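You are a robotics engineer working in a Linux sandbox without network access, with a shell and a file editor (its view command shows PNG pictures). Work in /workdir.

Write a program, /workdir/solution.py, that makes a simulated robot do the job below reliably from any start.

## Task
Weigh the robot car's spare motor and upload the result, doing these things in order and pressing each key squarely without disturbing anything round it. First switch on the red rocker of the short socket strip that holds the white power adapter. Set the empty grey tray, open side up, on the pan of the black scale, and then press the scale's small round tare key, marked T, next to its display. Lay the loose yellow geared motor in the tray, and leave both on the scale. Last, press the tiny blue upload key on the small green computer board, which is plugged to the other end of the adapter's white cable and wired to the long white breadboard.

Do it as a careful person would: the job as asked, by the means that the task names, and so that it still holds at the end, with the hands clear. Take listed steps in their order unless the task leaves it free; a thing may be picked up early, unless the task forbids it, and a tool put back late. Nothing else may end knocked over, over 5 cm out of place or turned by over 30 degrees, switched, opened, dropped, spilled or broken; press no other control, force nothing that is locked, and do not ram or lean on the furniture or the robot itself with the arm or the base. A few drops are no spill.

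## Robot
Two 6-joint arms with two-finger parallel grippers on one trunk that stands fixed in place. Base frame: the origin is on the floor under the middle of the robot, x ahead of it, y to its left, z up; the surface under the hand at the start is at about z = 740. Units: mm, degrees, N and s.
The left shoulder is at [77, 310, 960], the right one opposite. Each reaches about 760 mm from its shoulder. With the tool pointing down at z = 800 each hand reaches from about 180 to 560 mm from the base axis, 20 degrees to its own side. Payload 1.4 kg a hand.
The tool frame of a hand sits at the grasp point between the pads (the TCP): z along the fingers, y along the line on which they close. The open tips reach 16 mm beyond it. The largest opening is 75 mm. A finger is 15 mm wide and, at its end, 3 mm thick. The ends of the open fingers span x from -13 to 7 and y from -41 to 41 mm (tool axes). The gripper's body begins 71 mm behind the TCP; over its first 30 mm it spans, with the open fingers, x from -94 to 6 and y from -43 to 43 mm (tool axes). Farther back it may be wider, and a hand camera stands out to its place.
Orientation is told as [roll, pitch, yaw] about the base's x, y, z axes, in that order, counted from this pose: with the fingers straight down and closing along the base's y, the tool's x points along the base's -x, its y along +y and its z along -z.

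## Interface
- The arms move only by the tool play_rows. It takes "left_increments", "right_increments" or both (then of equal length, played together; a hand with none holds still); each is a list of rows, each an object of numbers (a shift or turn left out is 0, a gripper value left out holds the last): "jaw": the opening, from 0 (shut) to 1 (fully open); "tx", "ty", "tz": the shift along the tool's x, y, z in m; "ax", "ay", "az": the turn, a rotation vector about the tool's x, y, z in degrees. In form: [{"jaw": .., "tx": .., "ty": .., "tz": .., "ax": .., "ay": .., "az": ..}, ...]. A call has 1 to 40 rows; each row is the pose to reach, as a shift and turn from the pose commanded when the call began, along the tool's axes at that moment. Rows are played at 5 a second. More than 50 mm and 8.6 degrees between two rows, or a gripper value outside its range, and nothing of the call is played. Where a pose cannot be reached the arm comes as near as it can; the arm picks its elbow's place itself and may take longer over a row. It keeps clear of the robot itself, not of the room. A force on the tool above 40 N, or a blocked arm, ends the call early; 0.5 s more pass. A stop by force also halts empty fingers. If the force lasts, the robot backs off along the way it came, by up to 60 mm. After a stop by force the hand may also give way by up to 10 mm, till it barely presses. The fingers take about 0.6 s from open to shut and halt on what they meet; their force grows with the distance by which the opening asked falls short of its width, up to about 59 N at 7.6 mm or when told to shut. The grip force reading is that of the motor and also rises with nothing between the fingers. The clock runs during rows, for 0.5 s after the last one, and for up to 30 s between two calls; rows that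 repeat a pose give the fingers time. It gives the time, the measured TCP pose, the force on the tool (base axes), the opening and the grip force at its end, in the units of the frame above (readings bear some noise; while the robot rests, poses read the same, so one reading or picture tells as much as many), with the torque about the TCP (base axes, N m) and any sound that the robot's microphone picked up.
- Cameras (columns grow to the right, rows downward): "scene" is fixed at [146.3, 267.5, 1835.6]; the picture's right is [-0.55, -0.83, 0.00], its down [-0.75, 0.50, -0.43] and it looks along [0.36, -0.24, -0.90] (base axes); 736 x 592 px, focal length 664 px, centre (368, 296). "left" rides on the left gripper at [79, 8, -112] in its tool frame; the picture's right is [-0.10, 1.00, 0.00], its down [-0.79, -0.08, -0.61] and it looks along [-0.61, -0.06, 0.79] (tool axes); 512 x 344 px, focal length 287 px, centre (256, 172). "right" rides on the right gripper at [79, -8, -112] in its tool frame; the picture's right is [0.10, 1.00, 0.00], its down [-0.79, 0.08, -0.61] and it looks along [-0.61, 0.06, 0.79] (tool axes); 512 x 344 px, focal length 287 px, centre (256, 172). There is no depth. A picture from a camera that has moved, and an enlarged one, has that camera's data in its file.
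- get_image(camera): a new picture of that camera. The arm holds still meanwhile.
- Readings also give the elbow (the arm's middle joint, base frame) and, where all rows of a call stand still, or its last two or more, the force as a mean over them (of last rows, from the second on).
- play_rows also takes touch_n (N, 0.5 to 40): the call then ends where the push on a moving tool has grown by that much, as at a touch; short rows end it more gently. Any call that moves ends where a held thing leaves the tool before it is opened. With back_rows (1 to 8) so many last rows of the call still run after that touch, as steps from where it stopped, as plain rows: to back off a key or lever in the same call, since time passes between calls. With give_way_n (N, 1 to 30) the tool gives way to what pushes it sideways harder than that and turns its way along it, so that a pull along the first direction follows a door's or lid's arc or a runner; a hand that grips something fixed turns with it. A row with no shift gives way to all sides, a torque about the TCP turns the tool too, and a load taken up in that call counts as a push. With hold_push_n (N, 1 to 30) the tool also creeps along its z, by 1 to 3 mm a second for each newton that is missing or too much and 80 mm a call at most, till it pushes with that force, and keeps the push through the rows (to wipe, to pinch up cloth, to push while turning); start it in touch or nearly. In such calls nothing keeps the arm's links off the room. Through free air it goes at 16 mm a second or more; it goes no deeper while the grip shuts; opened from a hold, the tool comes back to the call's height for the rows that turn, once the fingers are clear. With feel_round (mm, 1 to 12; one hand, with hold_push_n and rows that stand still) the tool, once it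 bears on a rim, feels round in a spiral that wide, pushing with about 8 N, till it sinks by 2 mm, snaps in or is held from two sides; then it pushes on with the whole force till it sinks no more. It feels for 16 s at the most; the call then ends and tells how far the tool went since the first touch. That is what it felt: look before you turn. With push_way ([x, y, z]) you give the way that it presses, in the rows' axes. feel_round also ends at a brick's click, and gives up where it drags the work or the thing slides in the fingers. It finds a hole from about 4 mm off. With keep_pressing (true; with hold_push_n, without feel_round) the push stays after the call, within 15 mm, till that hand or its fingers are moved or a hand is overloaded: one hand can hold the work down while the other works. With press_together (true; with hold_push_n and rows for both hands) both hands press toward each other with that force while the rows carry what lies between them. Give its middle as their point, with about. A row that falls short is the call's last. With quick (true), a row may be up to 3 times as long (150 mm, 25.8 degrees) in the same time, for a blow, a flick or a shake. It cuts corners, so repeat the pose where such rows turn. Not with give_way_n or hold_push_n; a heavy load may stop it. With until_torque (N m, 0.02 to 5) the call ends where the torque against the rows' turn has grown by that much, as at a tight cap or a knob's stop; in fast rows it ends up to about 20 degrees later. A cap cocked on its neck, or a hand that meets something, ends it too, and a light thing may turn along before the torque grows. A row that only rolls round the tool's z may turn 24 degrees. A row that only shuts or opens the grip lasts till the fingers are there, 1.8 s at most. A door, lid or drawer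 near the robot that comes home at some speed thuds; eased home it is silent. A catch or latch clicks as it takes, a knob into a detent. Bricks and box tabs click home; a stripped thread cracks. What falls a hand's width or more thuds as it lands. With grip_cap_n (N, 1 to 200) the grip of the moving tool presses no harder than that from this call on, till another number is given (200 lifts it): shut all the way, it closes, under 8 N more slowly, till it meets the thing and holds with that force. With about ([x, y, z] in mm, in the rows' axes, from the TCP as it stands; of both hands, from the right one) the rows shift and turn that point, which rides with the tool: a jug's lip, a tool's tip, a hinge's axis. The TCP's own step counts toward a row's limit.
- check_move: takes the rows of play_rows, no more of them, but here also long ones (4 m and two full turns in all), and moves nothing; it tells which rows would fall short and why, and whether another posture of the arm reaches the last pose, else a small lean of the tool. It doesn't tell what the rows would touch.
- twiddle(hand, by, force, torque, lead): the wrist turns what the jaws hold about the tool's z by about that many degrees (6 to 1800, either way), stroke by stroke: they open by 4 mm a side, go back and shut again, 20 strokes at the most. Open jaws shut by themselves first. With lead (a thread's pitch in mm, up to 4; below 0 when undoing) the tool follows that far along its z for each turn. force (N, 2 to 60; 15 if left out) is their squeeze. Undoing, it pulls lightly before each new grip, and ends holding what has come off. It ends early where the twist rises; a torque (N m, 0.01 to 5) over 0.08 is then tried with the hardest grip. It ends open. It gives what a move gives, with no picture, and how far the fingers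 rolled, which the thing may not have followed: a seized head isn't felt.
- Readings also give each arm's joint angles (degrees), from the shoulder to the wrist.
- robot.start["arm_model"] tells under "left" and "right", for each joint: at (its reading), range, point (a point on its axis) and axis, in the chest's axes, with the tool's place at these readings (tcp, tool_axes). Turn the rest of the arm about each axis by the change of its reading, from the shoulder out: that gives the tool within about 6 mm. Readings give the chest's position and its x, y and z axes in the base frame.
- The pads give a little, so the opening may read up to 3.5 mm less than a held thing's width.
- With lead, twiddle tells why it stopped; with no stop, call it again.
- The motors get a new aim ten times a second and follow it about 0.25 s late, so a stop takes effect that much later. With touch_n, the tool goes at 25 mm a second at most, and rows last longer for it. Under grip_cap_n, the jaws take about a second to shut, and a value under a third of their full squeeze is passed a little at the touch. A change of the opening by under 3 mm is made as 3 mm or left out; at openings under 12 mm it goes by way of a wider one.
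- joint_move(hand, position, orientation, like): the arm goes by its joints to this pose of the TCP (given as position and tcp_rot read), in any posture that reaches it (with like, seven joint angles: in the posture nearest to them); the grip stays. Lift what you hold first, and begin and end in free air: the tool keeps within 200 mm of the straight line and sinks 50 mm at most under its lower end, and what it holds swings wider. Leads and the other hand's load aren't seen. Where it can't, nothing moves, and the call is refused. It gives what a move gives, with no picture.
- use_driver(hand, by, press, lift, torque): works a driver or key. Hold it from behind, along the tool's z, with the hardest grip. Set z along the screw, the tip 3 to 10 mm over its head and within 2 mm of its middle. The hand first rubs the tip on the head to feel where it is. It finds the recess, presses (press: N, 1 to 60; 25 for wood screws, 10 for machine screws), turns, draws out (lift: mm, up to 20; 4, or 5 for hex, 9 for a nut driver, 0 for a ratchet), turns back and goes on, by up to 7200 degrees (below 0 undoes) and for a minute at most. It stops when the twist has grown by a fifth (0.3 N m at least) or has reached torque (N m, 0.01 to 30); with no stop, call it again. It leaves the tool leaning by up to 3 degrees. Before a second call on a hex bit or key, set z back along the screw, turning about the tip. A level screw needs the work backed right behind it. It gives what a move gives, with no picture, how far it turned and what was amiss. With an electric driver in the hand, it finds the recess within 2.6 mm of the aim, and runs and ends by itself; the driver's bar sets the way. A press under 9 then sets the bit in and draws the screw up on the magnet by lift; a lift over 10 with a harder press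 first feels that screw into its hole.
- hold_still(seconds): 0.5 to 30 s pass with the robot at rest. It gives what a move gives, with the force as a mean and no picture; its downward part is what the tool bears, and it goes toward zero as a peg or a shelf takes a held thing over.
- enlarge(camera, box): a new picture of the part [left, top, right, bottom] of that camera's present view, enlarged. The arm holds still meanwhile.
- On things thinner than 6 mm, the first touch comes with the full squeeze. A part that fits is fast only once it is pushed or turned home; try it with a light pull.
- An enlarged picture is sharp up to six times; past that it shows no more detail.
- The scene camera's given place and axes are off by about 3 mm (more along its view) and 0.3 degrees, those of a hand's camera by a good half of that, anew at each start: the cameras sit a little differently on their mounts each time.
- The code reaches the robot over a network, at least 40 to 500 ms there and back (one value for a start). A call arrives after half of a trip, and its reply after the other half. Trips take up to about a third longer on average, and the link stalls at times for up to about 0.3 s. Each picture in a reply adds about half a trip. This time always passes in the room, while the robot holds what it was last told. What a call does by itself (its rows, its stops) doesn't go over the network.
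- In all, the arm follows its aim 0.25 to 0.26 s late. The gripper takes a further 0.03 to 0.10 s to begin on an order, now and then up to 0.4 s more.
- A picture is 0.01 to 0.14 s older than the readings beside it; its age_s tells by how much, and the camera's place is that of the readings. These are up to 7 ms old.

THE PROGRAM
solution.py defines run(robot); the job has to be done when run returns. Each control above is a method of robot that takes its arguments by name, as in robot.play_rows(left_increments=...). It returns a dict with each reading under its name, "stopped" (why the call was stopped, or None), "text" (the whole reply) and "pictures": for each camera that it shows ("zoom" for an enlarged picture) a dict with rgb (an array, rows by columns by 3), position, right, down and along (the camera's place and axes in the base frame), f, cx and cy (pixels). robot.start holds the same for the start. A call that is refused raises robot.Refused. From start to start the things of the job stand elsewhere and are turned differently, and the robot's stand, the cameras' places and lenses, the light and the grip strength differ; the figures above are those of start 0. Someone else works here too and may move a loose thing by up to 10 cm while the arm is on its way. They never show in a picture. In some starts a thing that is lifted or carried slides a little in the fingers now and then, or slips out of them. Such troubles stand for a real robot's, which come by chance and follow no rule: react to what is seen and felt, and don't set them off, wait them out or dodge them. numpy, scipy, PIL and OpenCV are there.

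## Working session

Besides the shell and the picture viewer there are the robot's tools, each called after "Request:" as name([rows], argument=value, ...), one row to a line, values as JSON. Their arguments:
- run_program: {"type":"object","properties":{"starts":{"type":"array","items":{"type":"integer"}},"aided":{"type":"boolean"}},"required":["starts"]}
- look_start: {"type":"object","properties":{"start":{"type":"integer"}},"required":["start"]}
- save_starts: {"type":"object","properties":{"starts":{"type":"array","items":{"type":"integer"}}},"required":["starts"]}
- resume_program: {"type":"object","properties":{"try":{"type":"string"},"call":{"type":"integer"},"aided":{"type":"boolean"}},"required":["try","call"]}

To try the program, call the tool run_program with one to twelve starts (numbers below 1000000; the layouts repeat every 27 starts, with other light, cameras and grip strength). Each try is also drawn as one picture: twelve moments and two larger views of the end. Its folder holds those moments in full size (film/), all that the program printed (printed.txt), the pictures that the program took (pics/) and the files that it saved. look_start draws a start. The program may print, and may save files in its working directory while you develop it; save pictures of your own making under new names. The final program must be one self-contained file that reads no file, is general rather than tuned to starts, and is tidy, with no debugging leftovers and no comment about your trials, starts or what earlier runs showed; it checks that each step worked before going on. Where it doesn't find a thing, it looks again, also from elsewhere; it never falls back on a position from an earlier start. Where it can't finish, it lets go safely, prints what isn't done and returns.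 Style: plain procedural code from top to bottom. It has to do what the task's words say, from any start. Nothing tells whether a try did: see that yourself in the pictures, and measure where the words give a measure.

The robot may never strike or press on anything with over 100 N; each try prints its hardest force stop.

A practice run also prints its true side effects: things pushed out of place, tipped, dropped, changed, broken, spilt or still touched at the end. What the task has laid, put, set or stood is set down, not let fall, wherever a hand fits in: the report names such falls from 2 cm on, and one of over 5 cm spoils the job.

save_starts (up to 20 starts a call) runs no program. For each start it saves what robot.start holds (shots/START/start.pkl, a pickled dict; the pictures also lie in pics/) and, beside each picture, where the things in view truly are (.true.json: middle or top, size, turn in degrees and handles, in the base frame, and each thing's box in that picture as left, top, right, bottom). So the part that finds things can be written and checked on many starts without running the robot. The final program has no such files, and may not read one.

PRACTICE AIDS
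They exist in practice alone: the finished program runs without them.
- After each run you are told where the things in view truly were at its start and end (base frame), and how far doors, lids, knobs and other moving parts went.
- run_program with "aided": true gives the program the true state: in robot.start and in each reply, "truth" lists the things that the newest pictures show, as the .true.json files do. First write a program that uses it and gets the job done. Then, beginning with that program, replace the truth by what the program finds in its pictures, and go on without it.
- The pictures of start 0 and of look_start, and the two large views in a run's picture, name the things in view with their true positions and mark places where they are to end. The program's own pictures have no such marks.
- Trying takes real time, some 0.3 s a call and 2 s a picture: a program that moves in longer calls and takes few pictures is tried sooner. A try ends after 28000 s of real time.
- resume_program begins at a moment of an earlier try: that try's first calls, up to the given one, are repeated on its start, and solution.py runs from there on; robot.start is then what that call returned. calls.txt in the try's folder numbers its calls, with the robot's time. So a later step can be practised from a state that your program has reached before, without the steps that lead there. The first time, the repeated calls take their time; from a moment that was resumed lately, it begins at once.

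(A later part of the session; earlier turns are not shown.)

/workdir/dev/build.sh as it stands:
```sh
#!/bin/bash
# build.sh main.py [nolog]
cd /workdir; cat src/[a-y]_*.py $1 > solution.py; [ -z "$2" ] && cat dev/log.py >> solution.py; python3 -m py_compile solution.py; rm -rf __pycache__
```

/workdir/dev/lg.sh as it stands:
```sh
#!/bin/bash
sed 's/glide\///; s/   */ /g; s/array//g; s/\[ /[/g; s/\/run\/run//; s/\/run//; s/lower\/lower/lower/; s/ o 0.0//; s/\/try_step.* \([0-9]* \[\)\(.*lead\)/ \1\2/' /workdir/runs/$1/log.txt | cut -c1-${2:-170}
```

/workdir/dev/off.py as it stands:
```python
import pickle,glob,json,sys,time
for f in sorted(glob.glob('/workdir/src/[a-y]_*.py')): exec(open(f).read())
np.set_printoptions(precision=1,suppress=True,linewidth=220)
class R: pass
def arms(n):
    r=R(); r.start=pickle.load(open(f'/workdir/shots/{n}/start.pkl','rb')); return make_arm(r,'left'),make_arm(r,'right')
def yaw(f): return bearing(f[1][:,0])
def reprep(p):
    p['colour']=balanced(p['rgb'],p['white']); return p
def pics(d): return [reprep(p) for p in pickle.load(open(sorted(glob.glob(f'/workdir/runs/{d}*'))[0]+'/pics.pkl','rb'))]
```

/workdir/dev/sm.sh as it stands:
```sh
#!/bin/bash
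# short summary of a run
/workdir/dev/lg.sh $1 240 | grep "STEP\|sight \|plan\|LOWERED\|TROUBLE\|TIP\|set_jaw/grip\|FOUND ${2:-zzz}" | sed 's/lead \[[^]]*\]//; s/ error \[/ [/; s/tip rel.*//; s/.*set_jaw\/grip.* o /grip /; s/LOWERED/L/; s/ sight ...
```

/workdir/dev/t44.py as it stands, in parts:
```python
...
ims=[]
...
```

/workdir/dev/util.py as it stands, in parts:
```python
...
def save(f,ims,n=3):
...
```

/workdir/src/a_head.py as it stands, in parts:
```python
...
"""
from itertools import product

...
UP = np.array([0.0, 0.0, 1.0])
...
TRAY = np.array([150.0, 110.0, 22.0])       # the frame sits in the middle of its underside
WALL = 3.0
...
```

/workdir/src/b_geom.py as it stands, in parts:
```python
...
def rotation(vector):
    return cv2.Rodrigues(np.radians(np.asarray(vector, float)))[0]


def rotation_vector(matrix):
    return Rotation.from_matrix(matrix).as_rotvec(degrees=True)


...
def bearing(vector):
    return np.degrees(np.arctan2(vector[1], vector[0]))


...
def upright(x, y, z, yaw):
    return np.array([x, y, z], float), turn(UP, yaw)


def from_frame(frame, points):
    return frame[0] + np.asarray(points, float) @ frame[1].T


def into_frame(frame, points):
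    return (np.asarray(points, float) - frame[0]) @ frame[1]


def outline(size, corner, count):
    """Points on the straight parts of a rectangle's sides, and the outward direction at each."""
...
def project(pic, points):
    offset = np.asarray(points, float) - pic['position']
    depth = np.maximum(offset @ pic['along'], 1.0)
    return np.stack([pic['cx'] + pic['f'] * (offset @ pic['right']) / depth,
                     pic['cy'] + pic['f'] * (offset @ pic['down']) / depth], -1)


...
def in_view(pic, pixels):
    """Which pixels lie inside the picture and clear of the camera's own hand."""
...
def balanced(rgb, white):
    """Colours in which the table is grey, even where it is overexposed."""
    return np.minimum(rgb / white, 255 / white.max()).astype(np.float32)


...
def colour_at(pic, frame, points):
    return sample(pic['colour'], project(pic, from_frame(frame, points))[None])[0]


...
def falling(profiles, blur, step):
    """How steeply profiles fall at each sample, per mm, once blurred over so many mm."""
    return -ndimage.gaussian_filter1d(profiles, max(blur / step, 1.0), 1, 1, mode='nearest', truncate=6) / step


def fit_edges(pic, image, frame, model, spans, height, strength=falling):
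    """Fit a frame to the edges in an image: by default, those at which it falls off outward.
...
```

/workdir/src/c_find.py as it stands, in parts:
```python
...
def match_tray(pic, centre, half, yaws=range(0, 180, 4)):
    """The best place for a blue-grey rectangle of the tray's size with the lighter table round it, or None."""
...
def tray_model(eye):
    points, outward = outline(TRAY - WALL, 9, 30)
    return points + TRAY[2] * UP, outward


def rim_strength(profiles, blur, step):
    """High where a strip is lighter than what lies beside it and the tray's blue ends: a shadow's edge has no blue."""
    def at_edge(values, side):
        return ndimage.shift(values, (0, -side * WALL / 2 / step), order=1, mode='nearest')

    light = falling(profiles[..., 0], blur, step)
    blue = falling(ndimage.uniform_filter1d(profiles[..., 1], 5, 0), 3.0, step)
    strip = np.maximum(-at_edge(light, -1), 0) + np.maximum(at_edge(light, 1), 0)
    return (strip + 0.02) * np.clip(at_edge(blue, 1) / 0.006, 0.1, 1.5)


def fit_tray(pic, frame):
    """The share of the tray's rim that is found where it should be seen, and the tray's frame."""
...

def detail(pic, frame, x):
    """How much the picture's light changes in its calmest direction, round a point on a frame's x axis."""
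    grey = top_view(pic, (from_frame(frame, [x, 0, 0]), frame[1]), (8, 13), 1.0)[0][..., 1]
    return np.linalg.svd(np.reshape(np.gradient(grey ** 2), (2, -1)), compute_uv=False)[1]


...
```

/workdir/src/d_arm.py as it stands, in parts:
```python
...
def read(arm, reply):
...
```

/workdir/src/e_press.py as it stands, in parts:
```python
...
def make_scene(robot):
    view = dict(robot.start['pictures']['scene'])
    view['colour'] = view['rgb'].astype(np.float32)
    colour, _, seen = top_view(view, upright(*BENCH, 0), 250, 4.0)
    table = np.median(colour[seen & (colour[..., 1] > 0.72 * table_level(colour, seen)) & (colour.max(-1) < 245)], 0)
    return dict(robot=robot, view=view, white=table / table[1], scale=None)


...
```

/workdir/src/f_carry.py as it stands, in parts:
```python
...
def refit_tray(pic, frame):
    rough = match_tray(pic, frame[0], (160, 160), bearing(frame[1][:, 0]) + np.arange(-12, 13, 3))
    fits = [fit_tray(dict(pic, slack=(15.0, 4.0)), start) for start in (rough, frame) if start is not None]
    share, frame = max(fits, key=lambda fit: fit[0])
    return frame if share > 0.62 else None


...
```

```bash
cd /workdir; cp dev/final_v1.py solution.py; dev/sm.sh 039_start225 tray | cut -c1-1200; dev/lg.sh 039_start225 200 | grep -A28 "plan" | head -45 | cut -c1-150
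```

```text
STEP power| TIP left [1.7 0.7 15.9]|s 1.6 [-0.9 0.3 1.3 0.3 -0.9 -2.5] |s 0.9 [-1.1 0.1 0.4 0.7 -1.2 -2.6] | L True [-0.7 0.3 -2.6]| FOUND tray [312.5 42.5 740. ] 140|
STEP tray| TIP right [-0.3 0.8 17.7]|s 7.8 [1. 7.5 1.8 1.4 -2.2 2.3] |s 1.1 [-0. 7.3 1.7 1.4 -2.6 2.3] | plan [312.5 42.5 740. ] 140 [73.5 0. 6. ] y [1. -0. 0.] z [0. 0. -1.] goal [539.1 -51.6 758. ] -170 spin 50 1.1s|s 12.9 [-5.8 18.5 -1.1 3.3 -0.9 0.4] |s 0.7 [-5.4 18. -0.8 3.6 -0.2 0.4] |s 4.0 [-2.3 15.5 -0.5 3.3 -0.2 0.1] | L False [-1.2 -1.3 -0.2]|grip 2.2 | L True [0.5 -1.2 -0.8]| FOUND tray [535. -47.5 758. ] 12|
STEP tare|s 4.6 [-0.2 5.3 5.8 1.1 -2.7 2.4] |s 2.4 [0.8 3.2 5.6 1.3 -2.7 2.1] | L True [-0.5 -0.4 -2.4]| FOUND tray [537.5 -47.5 758. ] 8|
STEP motor| plan [308.8 -221.2 740. ] -23 [3. 0. 5.] y [0. 1. 0.] z [0.4 0. -0.9] goal [537.5 -47.5 760. ] -15 spin 8 2.1s|s 6.4 [-4.4 9.8 5.7 1.4 -2.1 3.3] |s 0.6 [-4.3 10.5 5.8 1.6 -2.1 2.6] | L False [-1. 0.1 -1.5]|grip 17.4 | L True [1.5 0.8 -2.2]| FOUND tray [537.5 -47.5 758. ] 8|
STEP upload|s 12.0 [-2.8 -1.3 9.5 0.6 -2.8 2.4] |s 1.0 [-2.5 -2. 10.2 0.9 -2.8 2.4] | L True [0.6 -0.1 -1.7]| FOUND tray [535. -47.5 758. ] 12|
 plan [312.5 42.5 740. ] 140 ('hold', ([73.5, 0. , 6. ]), 'y', ([1., -0., 0.]), 'z', ([0., 0., -1.]), 'goal', ([539.1, -51.6, 758. ]), '-170', 'spin 5
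70.6 r withdraw/go_over 6 [527.2 -145.7 915.7] lead [0.16 -0.72 -0.31 0.09 0.39 0.26] F [10. 4.2 1.2] 
72.0 r travel [237.3 33.7 906.2] [59.3 37.2 69.2 77.5 88.3 10.8] lead [-0.14 -1.04 -0.64 0.27 0.12 0.5 ] 
73.4 r approach/move_tray 3 [238.8 36.9 871.5] lead [-0.33 0.36 0.13 0.05 0.17 0.35] F [-3.5 -2.8 0.4] o 30.0 
 pic 11
 sight 12.9 error [-5.8 18.5 -1.1 3.3 -0.9 0.4] tip rel [-79. 5.1 128.7]
76.7 r approach/move_tray 1 [238.7 35.6 869.2] lead [-0.17 -0.96 0.57 0.01 0.44 -0.13] F [4.1 8.1 0.2] o 30.0 
 pic 12
 sight 0.7 error [-5.4 18. -0.8 3.6 -0.2 0.4] tip rel [-73.1 -8.1 129.6]
80.7 r approach/move_tray 6 [257.3 89.1 797.2] lead [0.24 0.78 -0.61 0.01 0.42 0.46] F [-3.5 -6.7 0.9] o 30.0 
 pic 13
 sight 4.0 error [-2.3 15.5 -0.5 3.3 -0.2 0.1] tip rel [-52.3 44.4 57.5]
83.9 r grip/move_tray 1 [256. 90.2 790.4] lead [0.23 0.73 0.26 -0.06 0.05 0.42] F [-2.8 -5.6 1.1] o 30.0 
85.5 r grip/move_tray 4 [256. 90.1 774.2] lead [0.21 0.61 0.62 -0.46 0.22 0.37] F [-0.2 -1.2 1.8] o 30.0 
 lower to [256.2 89.7 746. ] tilt 0 q [61.4 56.3 65.1 61.7 91.3 11.6]
86.7 r creep/lower 2 [-0.5 -0.3 21.8] lead [0.22 0.78 0.21 -0.17 0.28 0.37] F [0.6 0.7 1.5] o 30.0 
87.8 r creep/lower 2 [-0.2 -0.4 15.5] lead [0.14 0.66 0.5 -0.42 0.05 0.29] F [-1.4 -2.9 2.1] o 30.0 
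89.0 r creep/lower 2 [-0.3 0.3 10.8] lead [0.09 0.56 0.81 -0.7 0.02 0.24] F [-0.4 -1.2 2. ] o 30.0 
90.2 r creep/lower 2 [-0.2 -0.2 6.7] lead [0.12 0.77 0.4 -0.33 0.24 0.27] F [0.8 -0.2 1.2] o 30.0 
91.4 r creep/lower 2 [-1. -1.5 3. ] lead [0.1 0.51 0.44 -0.57 0.24 0.25] F [-1.4 -2.3 1.6] o 30.0 
92.6 r creep/lower 2 [-1.2 -1.3 -0.2] lead [0.07 0.46 0.43 -0.69 0.28 0.22] F [-0.9 -3.3 1.5] o 30.0 
 LOWERED False [-1.2 -1.3 -0.2]
 pic 14
94.4 r set_jaw/grip/move_tray/try_s 2 [-0.1 -0.2 -1.5] lead [0.05 0.52 0.1 0.04 0.08 0.19] F [1.5 3.3 1.2] o 2.2 
96.7 r carry/move_tray 8 [-0.7 -1.6 31.9] lead [-0.03 -1.44 0.08 -0.1 -0.08 -0.21] F [-0.3 0.2 -2.5] o 2.2 
97.7 r carry/move_tray 1 [-0.1 1.2 35.7] lead [0.04 -1.39 0.25 0.06 0.25 -0.2 ] F [1.3 0.8 -1.7] o 2.2 
100.9 r carry/move_tray 12 [71.6 -57.6 38.8] lead [-0.25 -0.82 -0.23 0.36 -0.02 -0.68] F [2.9 5.9 -1.4] o 2.2 
104.1 r carry/move_tray 12 [191.6 -144.3 34.3] lead [-0.23 0.81 -1.19 0.66 0.07 -0.31] F [1.8 2.1 0.4] o 2.2 
105.9 r carry/move_tray 5 [208.6 -153.6 36.1] lead [-0.32 0.64 -0.88 0.13 -0.04 -0.66] F [-6.4 -3.6 0.2] o 2.2 
--
 plan [308.8 -221.2 740. ] -23 ('hold', ([3., 0., 5.]), 'y', ([0., 1., 0.]), 'z', ([0.4, 0. , -0.9]), 'goal', ([537.5, -47.5, 760. ]), '-15', 'spin 8'
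172.9 r travel [296. -213. 915.8] [24.5 -11.1 125.4 52.5 107.8 46.9] lead [-0.01 -0.33 0.48 -0.01 0.5 0.46] 
175.3 r approach/move_motor 8 [293.3 -215.8 804.1] lead [0.04 0.39 0.48 -0.47 0.64 0.4 ] F [0.2 0.2 1.4] o 40.0 
 pic 22
 sight 6.4 error [-4.4 9.8 5.7 1.4 -2.1 3.3] tip rel [-20. 7.8 68. ]
178.2 r approach/move_motor 1 [292.2 -215.3 802.7] lead [-0.42 0.16 0.25 -0.44 0.45 0.1 ] F [2.8 2.6 0.5] o 40.0 
 pic 23
 sight 0.6 error [-4.3 10.5 5.8 1.6 -2.1 2.6] tip rel [-16.4 6.5 62.8]
181.6 r grip/move_motor 3 [311.2 -224.3 789. ] lead [-0.08 0.51 -0.55 -0.19 -0.22 -0.16] F [-2.7 -0.3 1.3] o 40.0 
183.2 r grip/move_motor 4 [310.6 -222.9 771.5] lead [0.1 0.23 0.36 -0.24 -0.27 -0.17] F [0.7 -0.4 2.5] o 40.0 
 lower to [311.6 -222.4 745. ] tilt 24 q [20.6 10.7 143.8 11.2 107.8 43.6]
184.4 r creep/lower 2 [-2. -0.8 19.5] lead [0.09 0.56 0.03 -0.03 -0.27 -0.08] F [0. -0.8 2.3] o 40.0 
185.5 r creep/lower 2 [-1.9 -0.4 13.6] lead [0.01 0.58 0.42 -0.66 -0.3 -0.16] F [0.1 -0.3 3. ] o 40.0 
186.7 r creep/lower 2 [-0.8 -0.7 8.4] lead [0.16 0.29 0.61 -0.82 0.17 -0.11] F [-0.3 0.3 2.7] o 40.0 
187.9 r creep/lower 2 [-2.7 -0.6 4.2] lead [-0.01 0.47 0.25 -0.62 -0.25 -0.12] F [-0.9 -1.8 2.6] o 40.0 
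```

```bash
cd /workdir/dev; cat > t54.py <<'E'
exec(open('/workdir/dev/off.py').read())
from util import save
def load(d,n,white=None,opening=30):
    p={k:np.array(v) if isinstance(v,list) else v for k,v in json.load(open(f'../runs/{d}/pics/{n}_zoom.json')).items()}
    p['rgb']=cv2.imread(f'../runs/{d}/pics/{n}_zoom.png')[...,::-1].copy()
    if white is not None: p.update(colour=balanced(p['rgb'],white),opening=opening,slack=(25.,6.))
    return p
d='038_start225'
t=load(d,'053')['rgb']; t=np.median(t[:len(t)//4].reshape(-1,3),0); white=t/t[1]; print(t)
fr=upright(312.5,42.5,740,140); ims=[]
if __name__=='__main__':
  for n in ('069','073','076','080','083','087','144','147','150'):
    p=load(d,n,white)
    rough = match_tray(p, fr[0], (160, 160), bearing(fr[1][:, 0]) + np.arange(-12, 13, 3))
    im=cv2.resize(np.clip(p['colour']*1.6,0,255).astype(np.uint8),None,fx=2,fy=2); o=[]
    for st,c in ((rough,(255,0,0)),(fr,(0,255,0))):
        if st is None: o.append(None); continue
        s,f=fit_tray(dict(p,slack=(15.,4.)),st); o.append('%.2f %s %s'%(s,f[0]-fr[0],rotation_vector(f[1]@fr[1].T)))
        for q in project(p,from_frame(f,tray_model(UP)[0]))[::2]: cv2.circle(im,tuple((2*q).astype(int)),1,c,-1)
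    print(n,o); ims.append(im[:420,100:612] if n<'100' else im[:420,400:912])
  save('a.png',ims,3)
E
python3 t54.py
```

```text
[124. 119. 112.]
069 ['0.93 [  4.1 -26.4   0. ] [-3.2  0.6 -0.4]', '0.79 [  7.2 -16.8 -20.8] [5.3 1.3 1. ]']
073 ['0.88 [  4.6 -24.   -1.1] [-3.4  0.7 -0.5]', '0.81 [  7.  -12.3 -19.4] [4.6 0.7 1.5]']
076 ['0.82 [  7.9  -9.8 -23.4] [ 4.1 -3.1  0.4]', '0.82 [  7.9  -9.8 -23.4] [ 4.1 -3.1  0.4]']
080 ['0.93 [  3.1 -23.   -2.9] [-3.1  1.  -0.3]', '0.93 [  3.1 -23.   -2.8] [-3.1  1.  -0.3]']
083 ['0.93 [  3.8 -22.8  -2.6] [-3.1  0.9 -0.2]', '0.93 [  3.7 -22.8  -2.6] [-3.1  0.9 -0.2]']
087 ['0.71 [  7.  -15.6 -19.7] [5.2 0.6 1.3]', '0.71 [  7.  -15.6 -19.6] [5.2 0.6 1.3]']
144 ['0.97 [-35.7 -54.7  -4.5] [-2.5  1.9 -0. ]', '0.00 [0. 0. 0.] [0. 0. 0.]']
147 ['0.99 [-34.3 -55.7  -4.6] [-2.5  1.8 -0.3]', '0.00 [0. 0. 0.] [0. 0. 0.]']
150 ['0.95 [-33.9 -47.9  -2.1] [-2.6  1.9 -0.3]', '0.00 [43.5 23.6  0. ] [0.  0.  0.2]']
```

View /workdir/dev/a.png

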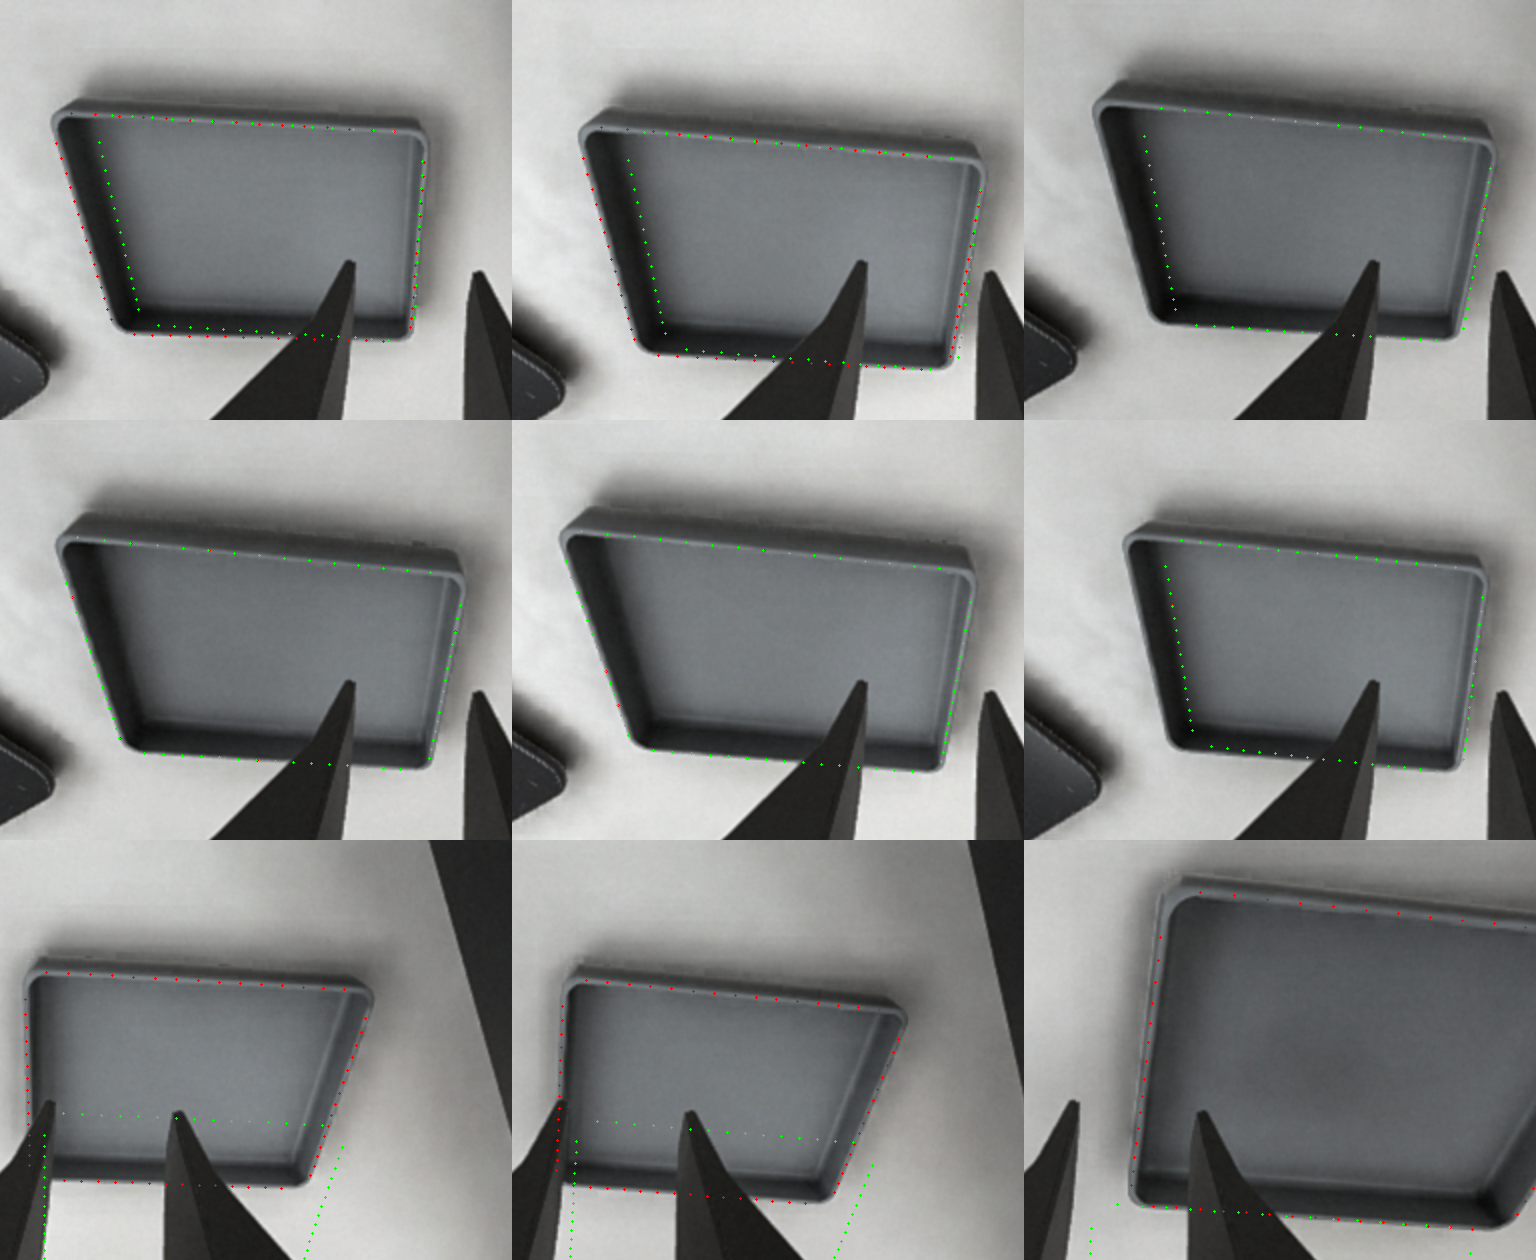

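```bash
cd /workdir/dev; cat t41.py; python3 - <<'E'
exec(open('/workdir/dev/t54.py').read().split("d='038")[0])
for n in ('048','091','130'):
    p={k:np.array(v) if isinstance(v,list) else v for k,v in json.load(open(f'../runs/038_start225/pics/{n}_scene.json')).items()}
    p['rgb']=cv2.imread(f'../runs/038_start225/pics/{n}_scene.png')[...,::-1].copy()
    r=R(); r.start={'pictures':{'scene':p}}; s=make_scene(r); p['colour']=balanced(p['rgb'],s['white']); f=match_tray(p,np.array([330.,0,740]),(120,150)); print(n,f[0],yaw(f))
E
```

```text
exec(open('/workdir/dev/off.py').read())
views=[(n,reprep(p)) for n,p in pickle.load(open('/tmp/trays.pkl','rb'))]
rng=np.random.default_rng(0); bad=0; tot=0
for n,p in views:
    fr=p['frame']; ref=refit_tray(p,fr); tip=p['pose'][0]
    if ref is None: print(n,'None'); continue
    for k in range(4):
        # wrong camera pose: shift and turn
        q=dict(p); Rm=rotation(rng.normal(0,2,3)); q['position']=tip+Rm@(p['position']-tip)+rng.normal(0,[8,8,8])
        for a in('right','down','along'): q[a]=Rm@p[a]
        tq=tip+(q['position']-tip-Rm@(p['position']-tip))
        g=refit_tray(q,fr); tot+=1
        if g is None: print(n,k,'none'); continue
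        d=into_frame(g,tq)-into_frame(ref,tip)
        if np.linalg.norm(d)>7: print(n,k,d); bad+=1
print(bad,tot)
048 [312.5  42.5 740. ] 140.0
091 [312.5  42.5 740. ] 140.0
130 [275.    7.5 740. ] 140.0
```

```bash
cd /workdir/dev; cp ../src/c_find.py c_find_v1.py; python3 t41.py | tail -8; python3 - <<'E'
p='/workdir/src/c_find.py'; s=open(p).read()
a=s.index('def rim_strength'); b=s.index('def detail')
new='''def rim_strength(near, profiles, blur, step):
    """High where a strip is lighter than the walls beside it and the tray's blue ends: a shadow's edge has no blue.

    Only at the near points does a wall show outside the rim.
    """
    def at_edge(values, side):
        return ndimage.shift(values, (0, -side * WALL / 2 / step), order=1, mode='nearest')

    light = falling(profiles[..., 0], blur, step)
    blue = falling(ndimage.uniform_filter1d(profiles[..., 1], 5, 0), 3.0, step)
    strip = np.maximum(-at_edge(light, -1), 0) + np.maximum(at_edge(light, 1), 0) * near[:, None]
    return (strip + 0.02) * np.clip(at_edge(blue, 1) / 0.006, 0.1, 1.5)


def fit_tray(pic, frame):
    """The share of the tray's rim that is found where it should be seen, and the tray's frame."""
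    floor = np.percentile(colour_at(pic, frame, outline(TRAY / 3, 0, 9)[0])[:, 1], 70)
    red, green, blue = cv2.split(np.log(cv2.GaussianBlur(pic['colour'], (0, 0), 0.9) + 10))
    image = cv2.merge([np.minimum(green, np.float32(np.log(1.15 * floor + 10))), blue - red])
    eye = into_frame(frame, pic['position'])
    rim, outward = tray_model(eye)
    strength = partial(rim_strength, ((eye - rim) * outward).sum(1) > -0.15 * eye[2])
    frame, good = fit_edges(pic, image, frame, tray_model, (30.0, 22.0, 14.0, 8.0, 5.0), frame[0][2], strength)
    shown = in_view(pic, project(pic, from_frame(frame, rim)))
    enough = np.sum(good.reshape(4, -1).sum(1) > 3) >= 3
    return good.sum() / max(shown.sum(), 1) if enough else 0.0, frame


'''
open(p,'w').write(s[:a]+new+s[b:])
p='/workdir/src/a_head.py'; s=open(p).read()
open(p,'w').write(s.replace("from itertools import product","from functools import partial\nfrom itertools import product"))
E
echo ---; python3 t54.py; python3 t41.py | tail -12
```

```text
027:19:13 0 none
027:23:13 0 none
028:24:40 None
028:24:41 None
028:24:42 None
029:4:13 None
029:4:14 0 none
1 252
---
[124. 119. 112.]
069 ['0.93 [  4.1 -26.4   0. ] [-3.2  0.6 -0.4]', '0.93 [  4.1 -26.4   0. ] [-3.2  0.6 -0.4]']
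073 ['0.88 [  4.6 -24.   -1.1] [-3.4  0.6 -0.5]', '0.88 [  4.4 -24.   -0.8] [-3.5  0.7 -0.5]']
076 ['0.85 [  3.2 -24.4  -2.3] [-3.5  1.  -0.7]', '0.85 [  3.2 -24.4  -2.3] [-3.5  1.  -0.7]']
080 ['0.93 [  3.1 -23.   -2.9] [-3.1  1.  -0.3]', '0.92 [  2.9 -23.   -2.7] [-3.3  1.  -0.4]']
083 ['0.93 [  3.8 -22.8  -2.6] [-3.1  0.9 -0.2]', '0.93 [  3.6 -22.8  -2.4] [-3.2  0.8 -0.3]']
087 ['0.84 [  4.5 -26.1  -0.2] [-3.4  0.4 -0.4]', '0.84 [  4.3 -26.1  -0. ] [-3.5  0.4 -0.5]']
144 ['0.97 [-35.7 -54.7  -4.5] [-2.5  1.9 -0. ]', '0.00 [0. 0. 0.] [0. 0. 0.]']
147 ['0.99 [-34.3 -55.7  -4.6] [-2.5  1.8 -0.3]', '0.00 [0. 0. 0.] [0. 0. 0.]']
150 ['0.95 [-33.9 -47.9  -2.1] [-2.6  1.9 -0.3]', '0.00 [43.5 23.6  0. ] [0.  0.  0.2]']
026:15:12 1 none
027:19:13 0 none
027:23:13 0 none
028:24:40 None
028:24:41 None
028:24:42 None
029:4:12 0 [ 26.  -10.3  -9.7]
029:4:13 None
029:4:14 0 none
029:4:16 0 none
1 252
```

```bash
cd /workdir/dev; cat > t55.py <<'E'
exec(open('/workdir/dev/off.py').read())
if len(sys.argv)>1: exec(open(sys.argv[1]).read())
from multiprocessing import Pool
cv2.setNumThreads(1)
import os
if not os.path.exists('/tmp/trays2.pkl'):
    V=[]
    for d in sorted(glob.glob('/workdir/runs/03[0-9]_*/pics.pkl')):
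        for i,p in enumerate(pickle.load(open(d,'rb'))):
            if p['cam']!='scene' and 'frame' in p and abs(p['opening']-30)<2 and p['frame'][0][2]==740: V.append((d.split('/')[3].replace('_start',':')+':%d'%i,p))
    old=pickle.load(open('/tmp/trays.pkl','rb')); V=old+[v for v in V if v[0] not in dict(old)]
    pickle.dump(V,open('/tmp/trays2.pkl','wb'))
views=pickle.load(open('/tmp/trays2.pkl','rb'))
def one(i):
    n,p=views[i]; p=reprep(dict(p)); rng=np.random.default_rng(i); out=[]
    fr=p['frame']; ref=refit_tray(p,fr); tip=p['pose'][0]
    if ref is None: return [n+' None']
    for k in range(5):
        q=dict(p); Rm=rotation(rng.normal(0,2,3)); q['position']=tip+Rm@(p['position']-tip)+rng.normal(0,[8,8,8])
        for a in('right','down','along'): q[a]=Rm@p[a]
        tq=tip+(q['position']-tip-Rm@(p['position']-tip))
        g=refit_tray(q,fr)
        if g is None: out.append(f'{n} {k} none'); continue
        d=into_frame(g,tq)-into_frame(ref,tip)
        if np.linalg.norm(d)>7: out.append(f'{n} {k} {d}')
    return out
with Pool(os.cpu_count()) as P: o=sum(P.map(one,range(len(views))),[])
print(len(views),len(o),' | '.join(o))
E
nproc; time python3 t55.py c_find_v1.py; python3 t55.py
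```

```text
2
130 26 026:10:13 3 none | 026:15:12 2 none | 027:17:13 4 none | 027:23:13 0 [ 2.1 -7.2 -6.9] | 028:24:40 None | 028:24:41 None | 028:24:42 None | 029:0:13 0 none | 029:4:13 None | 029:4:14 0 none | 030:31:21 2 none | 030:31:21 4 none | 030:4:12 0 none | 030:45:13 3 [ 6.7 -1.1 -5.7] | 034:116:13 4 [ 7.6 -1.3 -6.1] | 034:25:13 0 [ -9.1  32.2 -12.8] | 034:25:13 1 [-6.3 -0.8  3.2] | 034:25:13 4 [-10.6  -1.2   4.9] | 034:25:14 2 [-6.9 -0.3  3.5] | 035:63:13 0 none | 035:63:14 4 none | 036:85:31 1 none | 039:225:11 0 [15.  -4.4 14.4] | 039:225:11 2 [ 4.5  1.1 25.2] | 039:225:11 3 [ 1.6  5.9 25.9] | 039:225:13 2 none
130 23 026:10:13 3 none | 026:15:12 2 none | 027:17:13 4 none | 027:23:13 0 [ 2.1 -7.2 -6.9] | 028:24:40 None | 028:24:41 None | 028:24:42 None | 029:0:13 0 none | 029:4:13 None | 029:4:14 0 none | 030:31:21 2 none | 030:31:21 4 none | 030:4:12 0 none | 030:45:13 3 [ 6.7 -1.1 -5.7] | 034:116:13 4 [ 7.6 -1.3 -6.1] | 034:25:13 0 [-8.  11.8  0.2] | 034:25:13 1 [-6.3 -0.8  3.2] | 034:25:13 4 [-10.6  -1.2   4.9] | 034:25:14 2 [-6.9 -0.3  3.5] | 035:63:13 0 none | 035:63:14 4 none | 036:85:31 1 none | 039:225:13 2 none
real	1m12.163s
user	2m16.735s
sys	0m1.062s
```

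```bash
cd /workdir; dev/build.sh src/z_run.py nolog; awk 'length>120' solution.py | wc -l; cp solution.py dev/final_v2.py; md5sum solution.py
```

```text
0
626dfd1df63d241c91073511a698a20b  solution.py
```

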